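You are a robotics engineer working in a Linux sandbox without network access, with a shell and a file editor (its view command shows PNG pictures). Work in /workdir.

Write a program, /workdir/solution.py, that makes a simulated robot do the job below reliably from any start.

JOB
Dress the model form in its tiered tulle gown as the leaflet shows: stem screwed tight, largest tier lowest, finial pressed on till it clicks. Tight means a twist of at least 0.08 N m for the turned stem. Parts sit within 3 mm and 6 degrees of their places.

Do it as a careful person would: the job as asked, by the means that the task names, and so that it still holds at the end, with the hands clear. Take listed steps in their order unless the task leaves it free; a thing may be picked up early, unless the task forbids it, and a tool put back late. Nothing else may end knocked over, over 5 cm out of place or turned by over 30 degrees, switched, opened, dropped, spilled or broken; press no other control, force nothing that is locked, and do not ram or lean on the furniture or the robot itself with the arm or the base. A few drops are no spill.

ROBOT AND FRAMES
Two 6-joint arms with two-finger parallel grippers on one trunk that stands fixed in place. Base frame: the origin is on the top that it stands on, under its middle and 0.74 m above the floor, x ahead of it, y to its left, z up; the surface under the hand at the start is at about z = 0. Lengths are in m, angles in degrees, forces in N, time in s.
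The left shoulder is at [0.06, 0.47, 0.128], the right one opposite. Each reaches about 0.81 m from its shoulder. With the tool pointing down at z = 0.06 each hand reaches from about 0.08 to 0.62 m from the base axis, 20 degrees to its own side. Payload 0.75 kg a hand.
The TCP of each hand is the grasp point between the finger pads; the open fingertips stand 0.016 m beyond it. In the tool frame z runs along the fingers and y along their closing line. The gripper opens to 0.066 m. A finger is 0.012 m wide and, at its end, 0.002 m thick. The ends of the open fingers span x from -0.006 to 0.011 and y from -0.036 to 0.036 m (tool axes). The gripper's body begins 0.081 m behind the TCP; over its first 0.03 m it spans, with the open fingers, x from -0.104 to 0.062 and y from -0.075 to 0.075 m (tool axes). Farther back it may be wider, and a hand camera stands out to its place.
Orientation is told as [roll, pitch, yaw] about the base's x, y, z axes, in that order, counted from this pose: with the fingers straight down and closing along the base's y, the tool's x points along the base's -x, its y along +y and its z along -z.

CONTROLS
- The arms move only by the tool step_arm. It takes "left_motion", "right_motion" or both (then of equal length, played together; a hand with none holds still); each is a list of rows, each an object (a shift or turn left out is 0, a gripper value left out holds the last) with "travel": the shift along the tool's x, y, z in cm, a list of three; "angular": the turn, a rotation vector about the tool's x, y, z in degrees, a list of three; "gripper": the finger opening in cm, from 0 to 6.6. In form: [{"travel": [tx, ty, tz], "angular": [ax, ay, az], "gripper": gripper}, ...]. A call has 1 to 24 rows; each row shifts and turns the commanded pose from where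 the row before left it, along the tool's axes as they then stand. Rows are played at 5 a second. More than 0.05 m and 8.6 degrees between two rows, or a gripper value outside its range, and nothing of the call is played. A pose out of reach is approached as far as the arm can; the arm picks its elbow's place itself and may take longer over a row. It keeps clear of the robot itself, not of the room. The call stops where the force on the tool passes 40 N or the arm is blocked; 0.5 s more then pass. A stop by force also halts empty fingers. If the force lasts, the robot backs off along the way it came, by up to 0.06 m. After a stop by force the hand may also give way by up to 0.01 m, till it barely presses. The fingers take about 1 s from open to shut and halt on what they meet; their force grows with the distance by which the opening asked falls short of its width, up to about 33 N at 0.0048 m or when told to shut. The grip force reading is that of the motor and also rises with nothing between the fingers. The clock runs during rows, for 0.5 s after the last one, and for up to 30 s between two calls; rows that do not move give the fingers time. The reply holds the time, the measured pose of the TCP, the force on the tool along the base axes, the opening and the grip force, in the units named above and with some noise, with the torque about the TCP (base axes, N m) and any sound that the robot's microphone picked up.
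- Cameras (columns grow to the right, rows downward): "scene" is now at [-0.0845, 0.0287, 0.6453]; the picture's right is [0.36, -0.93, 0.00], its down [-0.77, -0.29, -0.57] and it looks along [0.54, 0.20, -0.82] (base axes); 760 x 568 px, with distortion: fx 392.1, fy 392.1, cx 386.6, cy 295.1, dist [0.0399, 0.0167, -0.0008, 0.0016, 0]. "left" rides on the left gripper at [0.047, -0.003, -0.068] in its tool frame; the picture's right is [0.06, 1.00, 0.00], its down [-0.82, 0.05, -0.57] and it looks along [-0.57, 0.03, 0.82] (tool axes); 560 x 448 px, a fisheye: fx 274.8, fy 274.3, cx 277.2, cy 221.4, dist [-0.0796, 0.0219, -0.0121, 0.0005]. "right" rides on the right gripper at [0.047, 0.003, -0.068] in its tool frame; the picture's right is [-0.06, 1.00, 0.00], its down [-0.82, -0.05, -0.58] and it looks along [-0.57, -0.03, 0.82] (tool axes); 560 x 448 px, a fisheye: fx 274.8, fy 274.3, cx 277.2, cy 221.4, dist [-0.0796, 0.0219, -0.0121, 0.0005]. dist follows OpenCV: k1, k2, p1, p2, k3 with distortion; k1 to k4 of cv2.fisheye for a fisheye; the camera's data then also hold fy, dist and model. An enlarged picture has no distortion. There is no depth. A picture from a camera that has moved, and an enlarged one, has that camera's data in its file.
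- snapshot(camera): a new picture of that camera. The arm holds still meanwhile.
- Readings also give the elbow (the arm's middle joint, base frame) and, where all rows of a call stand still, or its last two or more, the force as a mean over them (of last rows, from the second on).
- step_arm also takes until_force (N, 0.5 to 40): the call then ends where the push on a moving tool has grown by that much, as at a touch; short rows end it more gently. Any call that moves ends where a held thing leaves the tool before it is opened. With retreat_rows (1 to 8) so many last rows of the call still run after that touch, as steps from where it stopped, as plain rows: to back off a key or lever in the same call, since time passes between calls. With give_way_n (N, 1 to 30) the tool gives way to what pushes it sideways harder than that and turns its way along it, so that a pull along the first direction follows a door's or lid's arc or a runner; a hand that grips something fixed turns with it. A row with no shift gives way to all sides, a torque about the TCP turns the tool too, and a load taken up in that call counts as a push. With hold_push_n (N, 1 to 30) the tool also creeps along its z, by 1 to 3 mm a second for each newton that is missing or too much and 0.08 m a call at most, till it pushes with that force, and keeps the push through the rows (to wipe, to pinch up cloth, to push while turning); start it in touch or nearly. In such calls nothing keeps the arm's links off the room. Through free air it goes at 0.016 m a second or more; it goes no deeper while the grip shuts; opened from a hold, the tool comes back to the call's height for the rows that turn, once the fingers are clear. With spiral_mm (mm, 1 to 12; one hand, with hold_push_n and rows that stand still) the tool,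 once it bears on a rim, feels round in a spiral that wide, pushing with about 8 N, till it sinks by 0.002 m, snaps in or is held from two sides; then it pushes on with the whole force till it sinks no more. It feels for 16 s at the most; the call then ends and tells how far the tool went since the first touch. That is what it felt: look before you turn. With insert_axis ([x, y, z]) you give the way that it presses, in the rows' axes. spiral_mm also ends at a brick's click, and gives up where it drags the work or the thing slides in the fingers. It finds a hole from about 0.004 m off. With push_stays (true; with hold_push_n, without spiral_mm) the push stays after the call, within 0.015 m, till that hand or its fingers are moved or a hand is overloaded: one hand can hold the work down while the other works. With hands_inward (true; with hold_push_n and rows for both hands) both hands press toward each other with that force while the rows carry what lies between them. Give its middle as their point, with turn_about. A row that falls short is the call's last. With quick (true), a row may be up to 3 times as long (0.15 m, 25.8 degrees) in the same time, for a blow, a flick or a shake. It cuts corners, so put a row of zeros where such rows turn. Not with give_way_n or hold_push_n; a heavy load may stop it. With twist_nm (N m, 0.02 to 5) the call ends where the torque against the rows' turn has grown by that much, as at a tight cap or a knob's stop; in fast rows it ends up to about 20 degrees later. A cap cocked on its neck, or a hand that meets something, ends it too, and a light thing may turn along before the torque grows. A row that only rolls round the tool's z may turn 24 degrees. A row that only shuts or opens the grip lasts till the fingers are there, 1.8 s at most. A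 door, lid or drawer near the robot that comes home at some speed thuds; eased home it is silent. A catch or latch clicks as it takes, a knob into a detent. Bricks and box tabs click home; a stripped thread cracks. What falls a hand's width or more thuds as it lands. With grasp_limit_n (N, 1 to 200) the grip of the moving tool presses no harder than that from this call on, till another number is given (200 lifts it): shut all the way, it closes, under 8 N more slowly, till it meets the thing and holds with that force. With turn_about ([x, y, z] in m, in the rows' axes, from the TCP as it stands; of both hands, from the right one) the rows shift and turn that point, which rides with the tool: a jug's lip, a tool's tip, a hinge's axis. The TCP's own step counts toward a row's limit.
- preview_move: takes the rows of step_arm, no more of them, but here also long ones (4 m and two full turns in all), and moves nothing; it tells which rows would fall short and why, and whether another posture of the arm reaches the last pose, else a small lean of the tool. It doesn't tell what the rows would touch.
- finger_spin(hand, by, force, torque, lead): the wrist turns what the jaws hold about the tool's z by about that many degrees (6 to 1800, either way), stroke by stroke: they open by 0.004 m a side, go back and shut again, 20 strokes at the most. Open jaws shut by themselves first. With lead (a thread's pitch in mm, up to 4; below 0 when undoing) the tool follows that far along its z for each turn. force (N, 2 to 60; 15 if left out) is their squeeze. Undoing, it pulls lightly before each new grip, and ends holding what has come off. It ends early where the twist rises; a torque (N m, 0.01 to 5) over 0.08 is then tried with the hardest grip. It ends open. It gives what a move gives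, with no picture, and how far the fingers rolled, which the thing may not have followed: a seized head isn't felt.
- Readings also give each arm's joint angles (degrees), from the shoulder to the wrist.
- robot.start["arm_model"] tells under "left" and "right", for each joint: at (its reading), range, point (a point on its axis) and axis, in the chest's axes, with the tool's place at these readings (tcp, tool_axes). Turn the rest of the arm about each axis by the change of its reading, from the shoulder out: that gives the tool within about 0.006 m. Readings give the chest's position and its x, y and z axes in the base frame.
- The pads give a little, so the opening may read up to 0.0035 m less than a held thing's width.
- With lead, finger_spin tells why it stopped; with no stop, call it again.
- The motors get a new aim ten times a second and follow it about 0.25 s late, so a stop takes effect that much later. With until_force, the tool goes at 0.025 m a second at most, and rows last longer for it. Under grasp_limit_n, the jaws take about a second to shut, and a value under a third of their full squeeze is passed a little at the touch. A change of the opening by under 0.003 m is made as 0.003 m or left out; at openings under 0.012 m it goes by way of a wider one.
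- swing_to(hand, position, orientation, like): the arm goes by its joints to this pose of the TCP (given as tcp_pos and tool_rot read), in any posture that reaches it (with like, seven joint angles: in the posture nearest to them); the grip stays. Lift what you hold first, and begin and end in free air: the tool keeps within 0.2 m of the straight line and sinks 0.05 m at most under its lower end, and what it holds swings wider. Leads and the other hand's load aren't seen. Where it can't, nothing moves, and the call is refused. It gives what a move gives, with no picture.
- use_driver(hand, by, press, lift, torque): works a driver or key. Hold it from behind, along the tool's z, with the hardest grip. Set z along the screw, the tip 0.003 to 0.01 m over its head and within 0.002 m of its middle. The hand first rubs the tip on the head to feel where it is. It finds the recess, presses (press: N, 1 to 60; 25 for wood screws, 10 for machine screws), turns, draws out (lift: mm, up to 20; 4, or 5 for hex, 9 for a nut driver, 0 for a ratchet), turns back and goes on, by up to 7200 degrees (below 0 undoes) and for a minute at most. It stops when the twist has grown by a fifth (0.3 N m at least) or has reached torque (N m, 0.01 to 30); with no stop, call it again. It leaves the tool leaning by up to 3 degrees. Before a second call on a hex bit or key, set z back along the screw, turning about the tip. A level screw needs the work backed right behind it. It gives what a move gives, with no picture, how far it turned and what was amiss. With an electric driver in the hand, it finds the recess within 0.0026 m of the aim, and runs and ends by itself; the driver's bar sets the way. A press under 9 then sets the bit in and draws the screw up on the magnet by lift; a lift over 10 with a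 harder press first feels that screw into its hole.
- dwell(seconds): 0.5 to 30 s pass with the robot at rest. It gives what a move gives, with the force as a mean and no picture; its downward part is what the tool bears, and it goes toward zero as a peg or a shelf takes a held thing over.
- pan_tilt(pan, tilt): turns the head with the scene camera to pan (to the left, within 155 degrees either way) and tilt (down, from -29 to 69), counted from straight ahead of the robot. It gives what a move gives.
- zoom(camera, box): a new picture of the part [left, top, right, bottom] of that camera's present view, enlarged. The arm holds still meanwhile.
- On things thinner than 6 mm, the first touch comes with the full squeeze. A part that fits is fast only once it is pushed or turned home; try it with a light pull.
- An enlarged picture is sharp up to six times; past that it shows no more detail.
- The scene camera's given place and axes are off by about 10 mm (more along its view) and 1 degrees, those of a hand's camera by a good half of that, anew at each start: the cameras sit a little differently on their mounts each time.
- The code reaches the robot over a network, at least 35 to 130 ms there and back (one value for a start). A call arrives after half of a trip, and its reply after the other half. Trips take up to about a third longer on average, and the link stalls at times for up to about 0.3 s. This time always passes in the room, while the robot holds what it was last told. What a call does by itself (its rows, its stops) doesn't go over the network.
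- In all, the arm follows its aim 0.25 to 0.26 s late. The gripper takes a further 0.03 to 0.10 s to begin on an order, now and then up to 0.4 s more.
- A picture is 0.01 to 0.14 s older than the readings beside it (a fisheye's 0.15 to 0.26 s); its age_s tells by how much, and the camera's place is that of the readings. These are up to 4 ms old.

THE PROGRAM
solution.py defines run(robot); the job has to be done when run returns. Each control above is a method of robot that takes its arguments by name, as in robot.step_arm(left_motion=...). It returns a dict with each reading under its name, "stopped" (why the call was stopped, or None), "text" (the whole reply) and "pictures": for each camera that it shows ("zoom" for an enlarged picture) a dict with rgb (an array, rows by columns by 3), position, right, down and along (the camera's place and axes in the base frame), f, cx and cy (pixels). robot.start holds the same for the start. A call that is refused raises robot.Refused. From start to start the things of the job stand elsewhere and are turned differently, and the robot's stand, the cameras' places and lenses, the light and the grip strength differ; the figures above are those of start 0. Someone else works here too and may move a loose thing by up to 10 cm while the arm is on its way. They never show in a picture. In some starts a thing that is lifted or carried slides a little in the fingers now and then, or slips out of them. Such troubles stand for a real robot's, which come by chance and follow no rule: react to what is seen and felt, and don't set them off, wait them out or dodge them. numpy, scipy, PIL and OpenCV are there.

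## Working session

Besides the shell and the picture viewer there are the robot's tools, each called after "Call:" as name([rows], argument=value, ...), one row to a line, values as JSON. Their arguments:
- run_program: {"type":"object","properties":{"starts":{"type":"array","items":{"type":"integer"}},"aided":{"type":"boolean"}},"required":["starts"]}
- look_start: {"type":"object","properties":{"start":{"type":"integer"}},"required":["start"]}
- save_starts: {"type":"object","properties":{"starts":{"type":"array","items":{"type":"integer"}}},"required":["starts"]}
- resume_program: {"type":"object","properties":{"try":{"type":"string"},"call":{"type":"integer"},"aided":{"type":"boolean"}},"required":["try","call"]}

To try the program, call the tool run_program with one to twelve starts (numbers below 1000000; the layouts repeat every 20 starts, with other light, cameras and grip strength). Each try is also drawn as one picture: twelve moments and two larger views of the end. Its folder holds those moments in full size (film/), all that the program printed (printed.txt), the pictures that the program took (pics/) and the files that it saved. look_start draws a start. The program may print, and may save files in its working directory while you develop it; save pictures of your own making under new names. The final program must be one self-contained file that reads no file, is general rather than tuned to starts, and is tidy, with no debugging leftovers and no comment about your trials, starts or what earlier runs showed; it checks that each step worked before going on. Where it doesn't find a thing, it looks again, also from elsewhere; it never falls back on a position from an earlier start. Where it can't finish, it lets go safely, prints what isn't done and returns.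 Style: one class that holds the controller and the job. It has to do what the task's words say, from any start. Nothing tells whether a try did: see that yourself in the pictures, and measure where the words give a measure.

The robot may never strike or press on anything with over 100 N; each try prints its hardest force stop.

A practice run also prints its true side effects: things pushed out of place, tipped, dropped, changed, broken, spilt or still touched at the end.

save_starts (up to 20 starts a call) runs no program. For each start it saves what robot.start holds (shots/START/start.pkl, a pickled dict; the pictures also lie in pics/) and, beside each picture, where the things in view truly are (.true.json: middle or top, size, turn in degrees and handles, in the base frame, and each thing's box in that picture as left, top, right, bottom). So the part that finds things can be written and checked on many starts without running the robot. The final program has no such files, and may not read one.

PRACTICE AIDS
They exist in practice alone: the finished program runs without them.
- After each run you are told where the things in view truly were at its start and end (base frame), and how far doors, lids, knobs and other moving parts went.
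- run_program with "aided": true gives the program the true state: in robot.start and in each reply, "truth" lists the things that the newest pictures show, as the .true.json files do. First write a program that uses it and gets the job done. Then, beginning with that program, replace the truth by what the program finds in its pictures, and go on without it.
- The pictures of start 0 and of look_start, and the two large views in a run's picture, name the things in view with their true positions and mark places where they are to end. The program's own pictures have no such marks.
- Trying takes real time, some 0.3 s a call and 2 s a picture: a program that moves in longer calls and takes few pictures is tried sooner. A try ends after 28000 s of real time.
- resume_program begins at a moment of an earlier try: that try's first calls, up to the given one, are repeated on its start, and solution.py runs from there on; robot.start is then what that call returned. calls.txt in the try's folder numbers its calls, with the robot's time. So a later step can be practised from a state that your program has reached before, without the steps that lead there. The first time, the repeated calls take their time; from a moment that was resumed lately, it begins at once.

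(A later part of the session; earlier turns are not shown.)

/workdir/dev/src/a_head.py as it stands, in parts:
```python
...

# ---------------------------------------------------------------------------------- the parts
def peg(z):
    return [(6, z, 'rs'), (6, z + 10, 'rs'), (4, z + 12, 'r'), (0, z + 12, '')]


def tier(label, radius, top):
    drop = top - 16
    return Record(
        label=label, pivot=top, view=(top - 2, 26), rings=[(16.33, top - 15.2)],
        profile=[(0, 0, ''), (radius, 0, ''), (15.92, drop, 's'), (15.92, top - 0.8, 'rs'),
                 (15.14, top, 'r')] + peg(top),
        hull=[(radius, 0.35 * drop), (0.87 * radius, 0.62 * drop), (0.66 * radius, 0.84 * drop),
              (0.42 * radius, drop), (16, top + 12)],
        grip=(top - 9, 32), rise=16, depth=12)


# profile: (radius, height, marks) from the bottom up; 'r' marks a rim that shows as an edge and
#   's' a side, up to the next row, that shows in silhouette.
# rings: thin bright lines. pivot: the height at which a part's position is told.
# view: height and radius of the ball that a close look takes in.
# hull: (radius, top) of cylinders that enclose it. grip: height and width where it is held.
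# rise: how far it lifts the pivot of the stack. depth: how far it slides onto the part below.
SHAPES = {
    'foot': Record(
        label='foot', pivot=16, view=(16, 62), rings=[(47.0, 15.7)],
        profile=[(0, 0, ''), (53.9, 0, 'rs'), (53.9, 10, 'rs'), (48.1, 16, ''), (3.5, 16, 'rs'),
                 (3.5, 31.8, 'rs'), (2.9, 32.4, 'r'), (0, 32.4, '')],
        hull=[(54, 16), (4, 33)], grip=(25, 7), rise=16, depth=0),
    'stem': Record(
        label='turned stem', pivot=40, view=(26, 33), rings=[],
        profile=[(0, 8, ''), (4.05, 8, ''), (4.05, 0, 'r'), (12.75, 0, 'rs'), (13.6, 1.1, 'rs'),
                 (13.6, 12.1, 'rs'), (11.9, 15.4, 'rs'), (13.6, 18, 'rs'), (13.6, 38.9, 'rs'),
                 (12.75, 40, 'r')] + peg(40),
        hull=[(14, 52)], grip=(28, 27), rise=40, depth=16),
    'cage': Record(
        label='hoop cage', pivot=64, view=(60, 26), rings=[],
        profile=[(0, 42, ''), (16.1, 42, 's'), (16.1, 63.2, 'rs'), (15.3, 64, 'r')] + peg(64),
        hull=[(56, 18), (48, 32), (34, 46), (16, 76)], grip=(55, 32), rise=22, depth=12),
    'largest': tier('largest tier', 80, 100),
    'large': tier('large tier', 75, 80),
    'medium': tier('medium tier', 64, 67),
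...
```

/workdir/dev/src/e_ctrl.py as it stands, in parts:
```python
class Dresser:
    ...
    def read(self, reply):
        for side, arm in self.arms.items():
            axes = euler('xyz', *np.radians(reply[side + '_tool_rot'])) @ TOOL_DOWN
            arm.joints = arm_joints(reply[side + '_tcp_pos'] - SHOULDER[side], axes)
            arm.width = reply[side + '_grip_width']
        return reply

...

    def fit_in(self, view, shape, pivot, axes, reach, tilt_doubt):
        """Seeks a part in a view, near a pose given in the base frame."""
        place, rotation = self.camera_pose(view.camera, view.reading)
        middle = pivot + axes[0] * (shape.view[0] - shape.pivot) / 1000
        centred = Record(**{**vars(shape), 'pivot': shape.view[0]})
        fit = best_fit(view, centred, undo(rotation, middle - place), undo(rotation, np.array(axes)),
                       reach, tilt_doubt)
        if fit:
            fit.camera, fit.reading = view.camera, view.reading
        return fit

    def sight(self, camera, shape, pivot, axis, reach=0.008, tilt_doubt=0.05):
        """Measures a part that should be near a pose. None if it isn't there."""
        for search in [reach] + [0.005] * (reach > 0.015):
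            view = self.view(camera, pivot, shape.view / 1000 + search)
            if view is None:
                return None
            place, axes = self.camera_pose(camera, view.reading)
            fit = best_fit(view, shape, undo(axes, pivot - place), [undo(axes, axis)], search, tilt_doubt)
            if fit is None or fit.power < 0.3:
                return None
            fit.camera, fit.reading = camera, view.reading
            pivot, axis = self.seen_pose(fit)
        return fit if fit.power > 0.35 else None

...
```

View /workdir/start0/pics/000_scene.png

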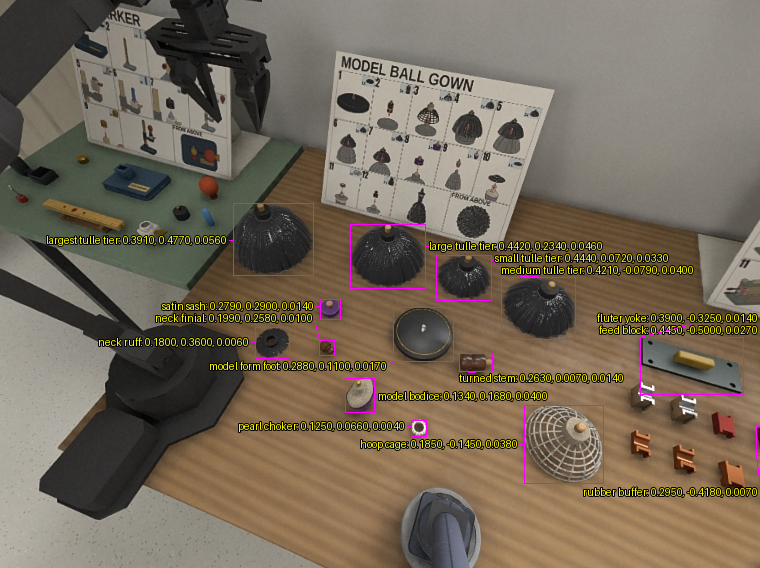

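```bash
cd /workdir; cat dev/vis.py | head -120; cat dev/e6.py; cat dev/logmont.py; ls runs/010_start20; cat runs/010_start20/printed.txt | head -30
```

```text
import numpy as np, cv2
from scipy.spatial.transform import Rotation as Rot
def unit(v): return v/np.linalg.norm(v,axis=-1,keepdims=True)
def turn(v): return cv2.Rodrigues(np.asarray(v,float))[0]
def peg(z,D): return [(D['pr'],z),(D['pr'],z+D['ph']-D['pc']),(D['pr']-D['pcr'],z+D['ph']),(0,z+D['ph'])]
DIM=dict(pr=5.9,ph=12,pc=2,pcr=2, hr=16,hh=16,hc=1,ringr=16.3,ringz=15.3, sr=17,sh=16,sc=1,s1=2,s2=14.3,sring=17.1,
  cr=16,ch=22,cc=1, fr=54,fz1=9,fr2=49,fz2=16,goldr=47.5,goldz=16.2,str=3.7,stc=0.8,sth=33,
  mr=13.8,mh=40,mc=1.2,mcr=1.5,g1=12,g2=15,g3=18,gr=12,mhole=4,
  nr=7.5,nz=72,nc=1,ncr=1,pinr=3,pinc=1,colr=11.5,colz=53,
  rr=12,rh=11,rhole=8,rz=4, kr=9.7,kh=8,khole=8,kout=11.6,
  ir=10,i1=13,ir1=5.8,i15=15.3,ir2=5,i2=17.3,ir3=7.5,i3=21,ir4=4,ih=26,ihole=3.2,ic=0.7)
def shapes(D=DIM):
    S={}
    # profile rows: (r, z); 'skip' vertices give no edge; 'soft' segments give no outline; rings are thin bright lines
    for n,H,R in (('largest',112,80),('large',92,75),('medium',79,64),('small',65,51)):
        t=H-D['ph']
        S[n]=dict(profile=[(0,0),(R,0),(D['hr'],t-D['hh']),(D['hr'],t-D['hc']),(D['hr']-D['hc'],t)]+peg(t,D),skip=[1,2],soft=[1],rings=[(D['ringr'],t-D['ringz'])],pivot=t)
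    t=76-D['ph']
    S['cage']=dict(profile=[(0,t-D['ch']),(D['cr'],t-D['ch']),(D['cr'],t-D['cc']),(D['cr']-D['cc'],t)]+peg(t,D),skip=[1],rings=[],pivot=t)
    S['sash']=dict(profile=[(0,0),(D['sr'],0),(D['sr'],D['sh']-D['sc']),(D['sr']-D['sc'],D['sh'])]+peg(D['sh'],D),skip=[1,2],rings=[(D['sring'],D['s1']),(D['sring'],D['s2'])],pivot=16)
    S['foot']=dict(profile=[(0,0),(D['fr'],0),(D['fr'],D['fz1']),(D['fr2'],D['fz2']),(D['str'],D['fz2']),(D['str'],D['sth']-D['stc']),(D['str']-D['stc'],D['sth']),(0,D['sth'])],skip=[3],rings=[(D['goldr'],D['goldz'])],pivot=16)
    S['stem']=dict(profile=[(0,8),(D['mhole'],8),(D['mhole'],0),(D['mr']-D['mcr'],0),(D['mr'],D['mc']),(D['mr'],D['g1']),(D['gr'],D['g2']),(D['mr'],D['g3']),(D['mr'],D['mh']-D['mc']),(D['mr']-D['mcr'],D['mh'])]+peg(D['mh'],D),skip=[1],soft=[1],rings=[],pivot=26)
    S['bodice']=dict(profile=[(0,D['colz']-1),(D['colr'],D['colz']-1),(D['colr'],D['colz']),(D['nr'],D['colz']),(D['nr'],D['nz']-D['nc']),(D['nr']-D['ncr'],D['nz']),(D['pinr'],D['nz']),(D['pinr'],80-D['pinc']),(D['pinr']-D['pinc'],80),(0,80)],skip=[1],rings=[],pivot=70)
    S['ruff']=dict(profile=[(D['rhole'],0),(27,0),(D['rr'],D['rz']),(D['rr'],D['rh']),(D['rhole'],D['rh']),(D['rhole'],0)],skip=[1,5],soft=[1,4],rings=[],pivot=8)
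    S['choker']=dict(profile=[(D['khole'],0),(D['kout'],0),(D['kout'],5),(D['kr'],D['kh']),(D['khole'],D['kh']),(D['khole'],0)],skip=[1,2,5],soft=[1,2,4],rings=[],pivot=5)
    S['finial']=dict(profile=[(0,8),(D['ihole'],8),(D['ihole'],0),(D['ir']-D['ic'],0),(D['ir'],D['ic']),(D['ir'],D['i1']),(D['ir1'],D['i15']),(D['ir2'],D['i2']),(D['ir3'],D['i3']),(D['ir4'],D['ih']),(0,D['ih'])],skip=[1],soft=[1],rings=[],pivot=10)
    return S
import os,json
if os.path.exists('/workdir/dev/dims.json'): DIM.update(json.load(open('/workdir/dev/dims.json')))
SHAPES=shapes()
def frame(c,a):
    u=-c+(c@a)*a
    u=unit(u) if np.linalg.norm(u)>1e-6 else unit(np.cross(a,[1,0.3,0.1]))
    return np.c_[u,np.cross(a,u),a]
def outline_local(sh,E,step):
    """points, tangents, ridge flags, ids in the part's frame (mm), eye at E (mm)"""
    pr=np.array(sh['profile'],float); P=[];T=[];K=[];I=[]
    circ=[(r,z,0,i) for i,(r,z) in enumerate(pr) if r>0 and i not in sh.get('skip',[])]+[(r,z,1,100+j) for j,(r,z) in enumerate(sh['rings'])]
    for r,z,k,i in circ:
        n=int(np.clip(2*np.pi*r/step,12,90)); t=(np.arange(n)+0.5)*2*np.pi/n
        P.append(np.c_[r*np.cos(t),r*np.sin(t),np.full(n,z)]); T.append(np.c_[-np.sin(t),np.cos(t),np.zeros(n)]); K.append(np.full(n,k)); I.append(np.c_[np.full(n,i),np.full(n,-1.),t])
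    for i in range(len(pr)-1):
        (r1,z1),(r2,z2)=pr[i],pr[i+1]
        if abs(z2-z1)<1e-6 or i in sh.get('soft',[]): continue
        cs=(r1+(r2-r1)/(z2-z1)*(E[2]-z1))/E[0]
        if abs(cs)>=1: continue
        n=max(1,int(np.hypot(r2-r1,z2-z1)/step)); s=(np.arange(n)+0.5)/n
        for sn in (np.sqrt(1-cs*cs),-np.sqrt(1-cs*cs)):
            r=r1+(r2-r1)*s; P.append(np.c_[r*cs,r*sn,z1+(z2-z1)*s]); T.append(np.tile([(r2-r1)*cs,(r2-r1)*sn,z2-z1],(n,1))); K.append(np.zeros(n)); I.append(np.c_[np.full(n,i),s,np.full(n,np.arctan2(sn,cs))])
    P,T,K,I=np.vstack(P),unit(np.vstack(T)),np.concatenate(K),np.vstack(I)
    # hidden points: the ray to the eye crosses a band of the profile
    d=unit(E-P); r1,z1,r2,z2=pr[:-1,0],pr[:-1,1],pr[1:,0],pr[1:,1]
    dz=np.where(abs(z2-z1)<1e-3,1e-3,z2-z1); m=(r2-r1)/dz
    g=r1+m*(P[:,2:]-z1); h=m*d[:,2:]
    A=(d[:,:2]**2).sum(1)[:,None]-h*h; B=(P[:,:2]*d[:,:2]).sum(1)[:,None]-g*h; C=(P[:,:2]**2).sum(1)[:,None]-g*g
    disc=B*B-A*C; root=np.sqrt(np.maximum(disc,0)); hid=np.zeros(len(P),bool)
    for sg in (1,-1):
        t=(-B+sg*root)/np.where(abs(A)<1e-12,1e-12,A); s=(P[:,2:]+t*d[:,2:]-z1)/dz
        hid|=((disc>0)&(t>0.4)&(s>=0)&(s<=1)).any(1)
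    return P[~hid],T[~hid],K[~hid]>0,I[~hid]
def outline(sh,c,a,step):
    F=frame(c,a); P,T,K,I=outline_local(sh,-F.T@c*1000,step)
    return c+P@F.T/1000,T@F.T,K,I
def pix(pic,P): return P[...,:2]/P[...,2:]*pic['f']+[pic['cx'],pic['cy']]
def prep(pic):
    if 'tone' not in pic: pic['tone']=np.log(pic['rgb'].astype('f4')+25)
    return pic['tone']
def profiles(pic,u,n,ridge,reach,width,linew,blur=1.0):
    """edge strength along each normal, offsets -reach..reach"""
    tone=prep(pic); sp=max(blur/1.5,0.5)
    key=('blur',round(blur,1))
    if key not in pic: pic[key]=cv2.GaussianBlur(tone,(0,0),blur)
    k=max(1,int(round(linew/sp))); m=int(reach/sp); d=np.arange(-m-k,m+k+1)*sp; t=np.c_[-n[:,1],n[:,0]]
    acc=0
    for w in (-width,0,width):
        q=(u[:,None]+d[None,:,None]*n[:,None]+w*t[:,None]).astype('f4')
        acc=acc+cv2.remap(pic[key],q[...,0],q[...,1],cv2.INTER_LINEAR,borderMode=cv2.BORDER_REPLICATE)/3
    N=acc.shape[1]
    g=np.linalg.norm(acc[:,k+1:N-k+1]-acc[:,k-1:N-k-1],axis=2)/(2*sp)*blur*2.5
    v=acc.mean(2); l=np.minimum(v[:,k:-k]-v[:,:-2*k],v[:,k:-k]-v[:,2*k:]); l2=v[:,k:-k]-(v[:,:-2*k]+v[:,2*k:])/2
    rd=np.where(l>0,np.maximum(l2,0),0)*1.7
    return d[k:-k],np.where(ridge[:,None],rd,g)
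def peaks(d,s,floor):
    a,b,c=s[:,:-2],s[:,1:-1],s[:,2:]; is_=(b>a)&(b>=c)&(b>floor)
    off=d[1:-1]+(d[1]-d[0])*0.5*(a-c)/np.minimum(a-2*b+c,-1e-9)
    return np.where(is_,off,0),np.where(is_,b,0)
def samples(pic,sh,c,a,hide=None,gap=6):
    mm=(c+a*sh['pivot']/1000)[2]*1000/pic['f']
    P,T,K,I=outline(sh,c,a,max(gap*mm,0.6)); u=pix(pic,P); t=unit(pix(pic,P+T*1e-5)-u); n=np.c_[t[:,1],-t[:,0]]
    H,W=pic['rgb'].shape[:2]; ok=(u>3).all(1)&(u<[W-4,H-4]).all(1)&(P[:,2]>0.01)
    if hide is not None: ok&=~hide(P,u)
    return P[ok],u[ok],n[ok],K[ok],I[ok],mm
def coarse(pic,sh,c,a,reach,hide=None,scales=(1,),top=1):
    """best shifts of the outline over the picture; reach in m"""
    tone=prep(pic); out=[]; pv=c+a*sh['pivot']/1000
    mm=pv[2]*1000/pic['f']; k=min(1,mm/sh.get('cell',0.5))
    sm=cv2.GaussianBlur(cv2.resize(tone,None,fx=k,fy=k,interpolation=cv2.INTER_AREA),(0,0),0.8)
    gx,gy=cv2.Sobel(sm,cv2.CV_32F,1,0)/8,cv2.Sobel(sm,cv2.CV_32F,0,1)/8
    xx,yy,xy=(gx*gx).sum(2),(gy*gy).sum(2),(gx*gy).sum(2); den=xx+yy+0.02**2
    R=int(reach*1000/mm*k)+1
    A=np.pad(cv2.GaussianBlur(np.dstack([(xx-yy)/den,2*xy/den]),(0,0),1.0),((R,R+1),(R,R+1),(0,0)))
    for s in scales:
        c2=c+pv*(s-1); P,u,n,K,I,_=samples(pic,sh,c2,a,hide,gap=2/k)
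        if len(P)<10: continue
        q=np.round((u+0.5)*k-0.5).astype(int); w=np.c_[n[:,0]**2-n[:,1]**2,2*n[:,0]*n[:,1]].astype('f4')
        acc=np.zeros((2*R+1,2*R+1),'f4')
        for (x,y),wi in zip(q,w): acc+=A[y:y+2*R+1,x:x+2*R+1]@wi
        acc/=len(q)
        for _ in range(top):
            y,x=np.unravel_index(acc.argmax(),acc.shape); sc=acc[y,x]; acc[max(0,y-4):y+5,max(0,x-4):x+5]=-1
            out.append((sc,c2+np.r_[(x-R)/k,(y-R)/k,0]*pv[2]*s/pic['f']))
    out.sort(key=lambda t:-t[0]); return out
def refine(pic,sh,c,a,sig_t=0.005,sig_a=0.07,hide=None,start=1.0,prior=None):
    c0,a0=prior if prior else (c,a); h=sh['pivot']/1000; p0=c0+a0*h
    mm=(c+a*h)[2]*1000/pic['f']
    sig=[max(start/mm*0.7**i,0.7) for i in range(14)]; sig=[s for i,s in enumerate(sig) if i<2 or sig[i-2]>0.7]
    for s in sig:
        P,u,n,K,I,mm=samples(pic,sh,c,a,hide)
        if len(P)<12: return None
        blur=float(np.clip(s/3,1,2.5).round()) 
import sys; sys.path.insert(0,'/workdir/dev')
from lib0 import *
import kin
def run(robot):
    G=Rig(robot)
    for k,s in (('left',1),('right',-1)):
        a=G.A[k]; a.go(np.r_[a.cp[:2],max(a.cp[2],0.22)])
        q0=kin.ik(k,a.cp,a.cR); q1=kin.ik(k,np.array([0.17,s*0.66,0.3]),rmat([0,0,s*60]))
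        n=int(abs(q1-q0).max()/5)+4
        for i in range(1,n+1,4):
            p,R,_,_=kin.fk(k,q0+(q1-q0)*min(i+3,n)/n); a.go(p,R)
    d=robot.pan_tilt(pan=20,tilt=57); print(list(d['pictures']))
    G.base['scene']=G.snap('scene')
    for x in (0.14,0.40):
        for y in (-0.1,0.17,0.45): G.zoom('scene',[x,y,0.03],0.19,'tile')
    G.save()
import pickle,sys,numpy as np,cv2
def sheet(ims,out,cols,w,labels=None):
    h=int(w*max(i.shape[0]/i.shape[1] for i in ims)); rows=(len(ims)+cols-1)//cols
    M=np.zeros((rows*h,cols*w,3),np.uint8)
    for k,im in enumerate(ims):
        im=cv2.resize(np.ascontiguousarray(im),(w,int(w*im.shape[0]/im.shape[1])),interpolation=cv2.INTER_AREA if w<=im.shape[1] else cv2.INTER_CUBIC)
        if labels: cv2.putText(im,str(labels[k]),(3,14),0,0.45,(255,255,0),1,cv2.LINE_AA)
        M[(k//cols)*h:(k//cols)*h+im.shape[0],(k%cols)*w:(k%cols+1)*w]=im
    cv2.imwrite(out,M[...,::-1])
if __name__=='__main__':
    L=pickle.load(open(sys.argv[1],'rb')); idx=eval(sys.argv[2]); idx=[i for i in idx if i<len(L)]
    sheet([L[i]['pic']['rgb'] for i in idx],sys.argv[5] if len(sys.argv)>5 else '/workdir/view/a.png',int(sys.argv[3]),int(sys.argv[4]),[f"{i} {L[i]['cam']} {L[i]['tag']}" for i in idx])
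calls.txt
film
film.png
log.pkl
pics
printed.txt
solution.py
[]
```

```bash
cd /workdir; python3 - <<'EOF'
import re
s=open('dev/src/a_head.py').read()
i=s.index("# ---------------------------------------------------------------------------------- the parts")
s=s[:i]+'''# ---------------------------------------------------------------------------------- the parts
def peg(z):
    return [(6, z, 'rs'), (6, z + 10, 'rs'), (4, z + 12, 'r'), (0, z + 12, '')]


def tier(label, radius, top):
    drop = top - 16
    return Record(
        label=label, pivot=top - 2, ball=26, rings=[(16.33, top - 15.2)],
        profile=[(0, 0, ''), (radius, 0, ''), (15.92, drop, 's'), (15.92, top - 0.8, 'rs'),
                 (15.14, top, 'r')] + peg(top),
        hull=[(radius, 0.35 * drop), (0.87 * radius, 0.62 * drop), (0.66 * radius, 0.84 * drop),
              (0.42 * radius, drop), (16, top + 12)],
        grip=top - 9, width=32, seat=drop, rests=top, tip=top + 12)


# Heights count from a part's bottom.
# profile: (radius, height, marks) from the bottom up; 'r' marks a rim that shows as an edge and
#   's' a side, up to the next row, that shows in silhouette. rings: thin bright lines.
# pivot, ball: height of the point that tells its position, and radius of a close look round it.
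# hull: (radius, top) of cylinders that enclose it. grip, width: where it is held.
# seat: where it bears on the part below. rests: where the next part bears on it.
# tip: the top of the peg that the next part slides over.
SHAPES = {
    'foot': Record(
        label='foot', pivot=16, ball=62, rings=[(47.0, 15.7)],
        profile=[(0, 0, ''), (53.9, 0, 'rs'), (53.9, 10, 'rs'), (48.1, 16, ''), (3.5, 16, 'rs'),
                 (3.5, 31.8, 'rs'), (2.9, 32.4, 'r'), (0, 32.4, '')],
        hull=[(54, 16), (4, 33)], grip=25, width=7, seat=0, rests=16, tip=32.5),
    'stem': Record(
        label='turned stem', pivot=26, ball=33, rings=[],
        profile=[(0, 8, ''), (4.05, 8, ''), (4.05, 0, 'r'), (12.75, 0, 'rs'), (13.6, 1.1, 'rs'),
                 (13.6, 12.1, 'rs'), (11.9, 15.4, 'rs'), (13.6, 18, 'rs'), (13.6, 38.9, 'rs'),
                 (12.75, 40, 'r')] + peg(40),
        hull=[(14, 52)], grip=26, width=27, seat=0, rests=40, tip=52),
    'cage': Record(
        label='hoop cage', pivot=60, ball=26, rings=[],
        profile=[(0, 42, ''), (16.1, 42, 's'), (16.1, 63.2, 'rs'), (15.3, 64, 'r')] + peg(64),
        hull=[(56, 18), (48, 32), (34, 46), (16, 76)], grip=55, width=32, seat=42, rests=64, tip=76),
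    'largest': tier('largest tier', 80, 100),
    'large': tier('large tier', 75, 80),
    'medium': tier('medium tier', 64, 67),
    'small': tier('small tier', 51, 53),
    'sash': Record(
        label='satin sash', pivot=14, ball=26, rings=[(17.1, 0.9), (17.1, 14.7)],
        profile=[(0, 0, ''), (17.05, 0, 's'), (17.05, 15, 's'), (16.05, 16, 'r')] + peg(16),
        hull=[(17, 28)], grip=8, width=34, seat=0, rests=16, tip=28),
    'bodice': Record(
        label='bodice', pivot=66, ball=22, rings=[],
        profile=[(0, 52, ''), (12, 52, 's'), (12, 52.9, 'r'), (7.5, 52.9, 'rs'), (7.5, 71, 'rs'),
                 (6.25, 72.1, 'r'), (2.93, 72.1, 'rs'), (2.93, 79.05, 'rs'), (2, 80, 'r'),
                 (0, 80, '')],
        hull=[(26, 50), (8, 80)], grip=60, width=15, seat=0, rests=53, tip=72),
    'ruff': Record(
        label='neck ruff', pivot=7, ball=22, rings=[],
        profile=[(7.88, 0, 'rs'), (27, 0, ''), (12.05, 3.5, 'rs'), (12.05, 11, 'r'),
                 (7.88, 11, 'r'), (7.88, 0, '')],
        hull=[(29, 4), (12, 11)], grip=6.5, width=24, seat=0, rests=11, tip=19),
    'choker': Record(
        label='pearl choker', pivot=4, ball=20, rings=[],
        profile=[(7.9, 0, 'rs'), (11.6, 0, ''), (11.6, 5, ''), (9.65, 8.1, 'r'), (7.9, 8.1, 'r'),
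                 (7.9, 0, '')],
        hull=[(12, 8)], grip=3.5, width=23, seat=0, rests=8, tip=16),
    'finial': Record(
        label='finial', pivot=13, ball=21, rings=[],
        profile=[(0, 8, ''), (3.17, 8, ''), (3.17, 0, 'r'), (10, 0, 'rs'), (10, 12.7, 'rs'),
                 (5.8, 15, 'rs'), (5, 16.9, 'rs'), (7.66, 21.1, 'rs'), (4.7, 26, 'r'), (0, 26, '')],
        hull=[(10, 26)], grip=7, width=20, seat=0, rests=26, tip=26)}
ORDER = list(SHAPES)


class Setback(Exception):
    """A step did not work out."""


'''
open('dev/src/a_head.py','w').write(s)
s=open('dev/src/e_ctrl.py').read()
i=s.index("    def fit_in("); j=s.index("    def sight(")
s=s[:i]+s[j:]
s=s.replace("shape.view / 1000 + search","shape.ball / 1000 + search")
open('dev/src/e_ctrl.py','w').write(s)
EOF
sed -n 120,200p dev/vis.py; cat dev/lib0.py | head -80; cat runs/010_start20/calls.txt | head -8 | cut -c1-200; python3 - <<'EOF'
import pickle
L=pickle.load(open('/workdir/runs/010_start20/log.pkl','rb'))
print(L[0].keys()); print(L[0]['truth'][:3] if isinstance(L[0]['truth'],list) else L[0]['truth'])
EOF
```

```text
        blur=float(np.clip(s/3,1,2.5).round()) 
        d,st=profiles(pic,u,n,K,3*s+2,2,max(0.7/mm,2),blur); off,amp=peaks(d,st,0.035)
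        amp=amp/(amp+0.15); pv=c+a*h
        g=np.c_[n,-(n*P[:,:2]).sum(1)/P[:,2]]*pic['f']/P[:,2:]
        J=np.c_[g,np.cross(P-pv,g)]
        W0=np.r_[np.full(3,sig_t**-2),np.full(3,sig_a**-2)]; r0=np.r_[p0-pv,np.cross(a,a0)]
        x=np.zeros(6)
        for it in range(3):
            e=off-(J@x)[:,None]; w=amp*np.exp(-0.5*(e/s)**2); tot=w.sum(1); tgt=(w*off).sum(1)/(tot+1e-9)
            wt=tot/(tot+0.1)/max(s,1)**2/4
            Hs=(J*wt[:,None]).T@J; x=np.linalg.solve(Hs+np.diag(W0),(J*wt[:,None]).T@tgt+W0*r0)
        a=turn(x[3:])@a; c=pv+x[:3]-a*h
    near=((amp>0)&(abs(off-(J@x)[:,None])<max(1.0,0.12/mm)))
    return dict(c=c,a=a,score=near.any(1).mean(),power=(amp*near).max(1).mean(),info=Hs,n=len(P),obs=(u+n*tgt[:,None],n,wt*4,I,K))
def find(pic,sh,c,a,reach=0.015,sig_t=0.01,sig_a=0.07,hide=None,scales=(0.92,1,1.08),tries=3):
    best=None
    for sc,c2 in coarse(pic,sh,c,a,reach,hide,scales,2)[:tries]:
        r=refine(pic,sh,c2,a,sig_t,sig_a,hide)
        if r and (best is None or r['power']>best['power']): best=r; r['coarse']=sc
    return best
def camR(pic): return np.array([pic['right'],pic['down'],pic['along']]).T
def draw(pic,sh,c,a,im=None,col=(0,255,0),hide=None,z=2):
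    if im is None: im=cv2.resize((255*(pic['rgb']/255.)**0.7).astype('u1'),None,fx=z,fy=z,interpolation=cv2.INTER_CUBIC)
    P,u,n,K,I,mm=samples(pic,sh,c,a,hide)
    for p,k in zip((u+0.5)*z-0.5,K): cv2.circle(im,tuple((p*16).round().astype(int).tolist()),16,(255,0,0) if k else col,-1,cv2.LINE_AA,4)
    return im
def crop(pic,sh,c,a,im,z=2,m=15):
    u=samples(pic,sh,c,a)[1]*z
    if len(u)==0: return im
    lo,hi=u.min(0)-m*z,u.max(0)+m*z; s=int((hi-lo).max()); ce=(lo+hi)/2
    return cv2.getRectSubPix(im,(s,s),tuple(ce))
NAMES={'model form foot':'foot','turned stem':'stem','hoop cage':'cage','largest tulle tier':'largest','large tulle tier':'large','medium tulle tier':'medium','small tulle tier':'small','satin sash':'sash','model bodice':'bodice','neck ruff':'ruff','pearl choker':'choker','neck finial':'finial'}
HEIGHT=dict(foot=33,stem=52,cage=76,largest=112,large=92,medium=79,small=65,sash=28,bodice=80,ruff=11,choker=8,finial=26)
def true_pose(t):
    n=NAMES[t['name']]; y,k=np.radians([t['yaw'],t['tilt']])
    a=np.array([np.sin(y)*np.sin(k),-np.cos(y)*np.sin(k),np.cos(k)])
    return np.array(t['centre'])-a*HEIGHT[n]/2000,a
import numpy as np, pickle, time
from scipy.spatial.transform import Rotation as Rot
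np.set_printoptions(precision=4, suppress=True, linewidth=200)
R0=np.diag([-1.,1,-1])
def rmat(rpy): return Rot.from_euler('xyz',rpy,degrees=True).as_matrix()@R0
def rpy(R): return Rot.from_matrix(R@R0).as_euler('xyz',degrees=True)
class Arm:
    def __init__(s,robot,side):
        s.r=robot; s.side=side; s.take(robot.start); s.cp=s.p.copy(); s.cR=s.R.copy()
    def take(s,d):
        s.d=d; k=s.side
        s.p=np.array(d[k+'_tcp_pos']); s.R=rmat(d[k+'_tool_rot']); s.f=np.array(d[k+'_force']); s.w=d[k+'_grip_width']; s.q=np.array(d[k+'_joint angles'])
    def rows(s,p,R,step=0.03,ang=8.0,n=None):
        dv=Rot.from_matrix(s.cR.T@R).as_rotvec()
        n=n or max(1,int(np.ceil(max(np.linalg.norm(p-s.cp)/step,np.degrees(np.linalg.norm(dv))/ang))))
        out=[];Rc=s.cR
        for i in range(n):
            out.append({'travel':(Rc.T@(p-s.cp)/n*100).tolist(),'angular':np.degrees(dv/n).tolist()})
            Rc=Rc@Rot.from_rotvec(dv/n).as_matrix()
        return out
    def go(s,p,R=None,grip=None,step=0.03,n=None,still=0,**kw):
        p=np.array(p,float); R=s.cR if R is None else R
        rows=s.rows(p,R,step,n=n)+[{'travel':[0,0,0]} for _ in range(still)]
        if grip is not None: rows[0]['gripper']=grip*100
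        for i in range(0,len(rows),24):
            d=s.r.step_arm(**{s.side+'_motion':rows[i:i+24]},**kw); s.take(d)
            if d['stopped']: print('STOP',d['stopped']); break
        s.cp=p; s.cR=R
        extra=[l for l in d['text'].split('\n') if not l.startswith(('time_s','left_','right_','chest','head pan','left joints allow','right joints allow','stops so far'))]
        if extra: print('   NOTE',extra)
        if d['stopped'] or np.linalg.norm(s.p-p)>0.03 or Rot.from_matrix(s.R@R.T).magnitude()>0.07:
            s.show('RESYNC'); s.cp=s.p.copy(); s.cR=s.R.copy()
        return d
    def show(s,tag=''):
        print(f"{tag} t={s.d['time_s']:.1f} cmd",s.cp,'err mm',np.round((s.p-s.cp)*1000,1),'rot err',np.round(np.degrees(Rot.from_matrix(s.R@s.cR.T).as_rotvec()),1),'F',s.f,'w',s.w,'q',s.q)
def project(pic,P):
    P=np.atleast_2d(P)-np.array(pic['position']); X=P@np.array([pic['right'],pic['down'],pic['along']]).T
    a=X[:,:2]/X[:,2:]; r=np.linalg.norm(a,axis=1,keepdims=True)+1e-12
    m=pic.get('model'); k=pic.get('dist')
    if m=='fisheye':
        t=np.arctan2(np.linalg.norm(X[:,:2],axis=1,keepdims=True),X[:,2:]); a=X[:,:2]/(np.linalg.norm(X[:,:2],axis=1,keepdims=True)+1e-12)*t*(1+k[0]*t**2+k[1]*t**4+k[2]*t**6+k[3]*t**8)
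    elif m=='radial':
        x,y=a[:,:1],a[:,1:]; g=1+k[0]*r**2+k[1]*r**4+k[4]*r**6
        a=np.c_[x*g+2*k[2]*x*y+k[3]*(r*r+2*x*x), y*g+k[2]*(r*r+2*y*y)+2*k[3]*x*y]
    return a*[pic['f'],pic.get('fy',pic['f'])]+[pic['cx'],pic['cy']]
class Rig:
    def __init__(s,robot):
        s.r=robot; s.A={k:Arm(robot,k) for k in('left','right')}; s.log=[]; s.n=0
        pics=robot.start['pictures']; s.full={}
        s.base=dict(pics) if 'left' in pics else pickle.load(open('/workdir/shots/0/start.pkl','rb'))['pictures']
        s.mount={}
        d0=robot.start if 'left' in pics else pickle.load(open('/workdir/shots/0/start.pkl','rb'))
        for k in('left','right'):
            p=s.base[k]; R=rmat(d0[k+'_tool_rot']); t=np.array(d0[k+'_tcp_pos'])
            s.mount[k]=(R.T@(p['position']-t),R.T@np.array([p['right'],p['down'],p['along']]).T)
        s.truth={t['name']:t for t in robot.start.get('truth',[])}
    def cam(s,c):
        p=dict(s.base[c])
        if c!='scene':
            a=s.A[c]; t,M=s.mount[c]; p['position']=a.p+a.R@t; p['right'],p['down'],p['along']=(a.R@M).T
        return p
    def keep(s,d,c,tag):
        pic=dict(list(d['pictures'].values())[0]); 
        for t in d.get('truth',[]): s.truth[t['name']]=t
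        s.log.append(dict(tag=tag,cam=c,pic=pic,truth=d.get('truth'),alltruth=dict(s.truth),arms={k:(a.p.copy(),a.R.copy(),a.q.copy(),a.w) for k,a in s.A.items()}))
        return pic
    def snap(s,c,tag=''): return s.keep(s.r.snapshot(camera=c),c,tag)
    def zoom(s,c,P,rad,tag=''):
        p=s.cam(c); P=np.array(P); u=project(p,P)[0]; H,W=p['rgb'].shape[:2]
        h=max(np.linalg.norm(project(p,P+rad*np.array(p['down']))[0]-u),H/12); w=h*W/H
        h=min(h,H/2-1); w=min(w,W/2-1); u=np.clip(u,[w,h],[W-w,H-h])
        return s.keep(s.r.zoom(camera=c,box=[int(u[0]-w),int(u[1]-h),int(u[0]+w),int(u[1]+h)]),c,tag)
    def save(s): pickle.dump(s.log,open('log.pkl','wb'))
def settle(a,p,R=None,tol=0.0007,n=5,**kw):
    p=np.array(p,float); R=a.cR if R is None else R
    a.go(p,R,**kw)
    for i in range(n):
        e=p-a.p; er=Rot.from_matrix(R@a.R.T).as_rotvec()
        if np.linalg.norm(e)<tol: break
        a.go(a.cp+e,Rot.from_rotvec(er).as_matrix()@a.cR,still=1)
1 0.8 s step_arm
2 1.9 s step_arm
3 3.0 s step_arm
4 4.2 s step_arm
5 5.3 s step_arm
6 6.3 s step_arm
7 7.0 s step_arm
8 8.5 s step_arm
dict_keys(['tag', 'cam', 'pic', 'truth', 'alltruth', 'arms'])
[{'name': 'model form foot', 'centre': [0.288, 0.11, 0.017], 'size': [0.108, 0.108, 0.033], 'yaw': -93.0, 'tilt': 0, 'foot_top_z': [0.0, 0.033]}, {'name': 'hoop cage', 'centre': [0.185, -0.145, 0.038], 'size': [0.112, 0.112, 0.076], 'yaw': 103.0, 'tilt': 0, 'foot_top_z': [0.0, 0.076]}, {'name': 'largest tulle tier', 'centre': [0.391, 0.477, 0.056], 'size': [0.16, 0.16, 0.112], 'yaw': -140.0, 'tilt': 0, 'foot_top_z': [0.0, 0.112]}]
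```

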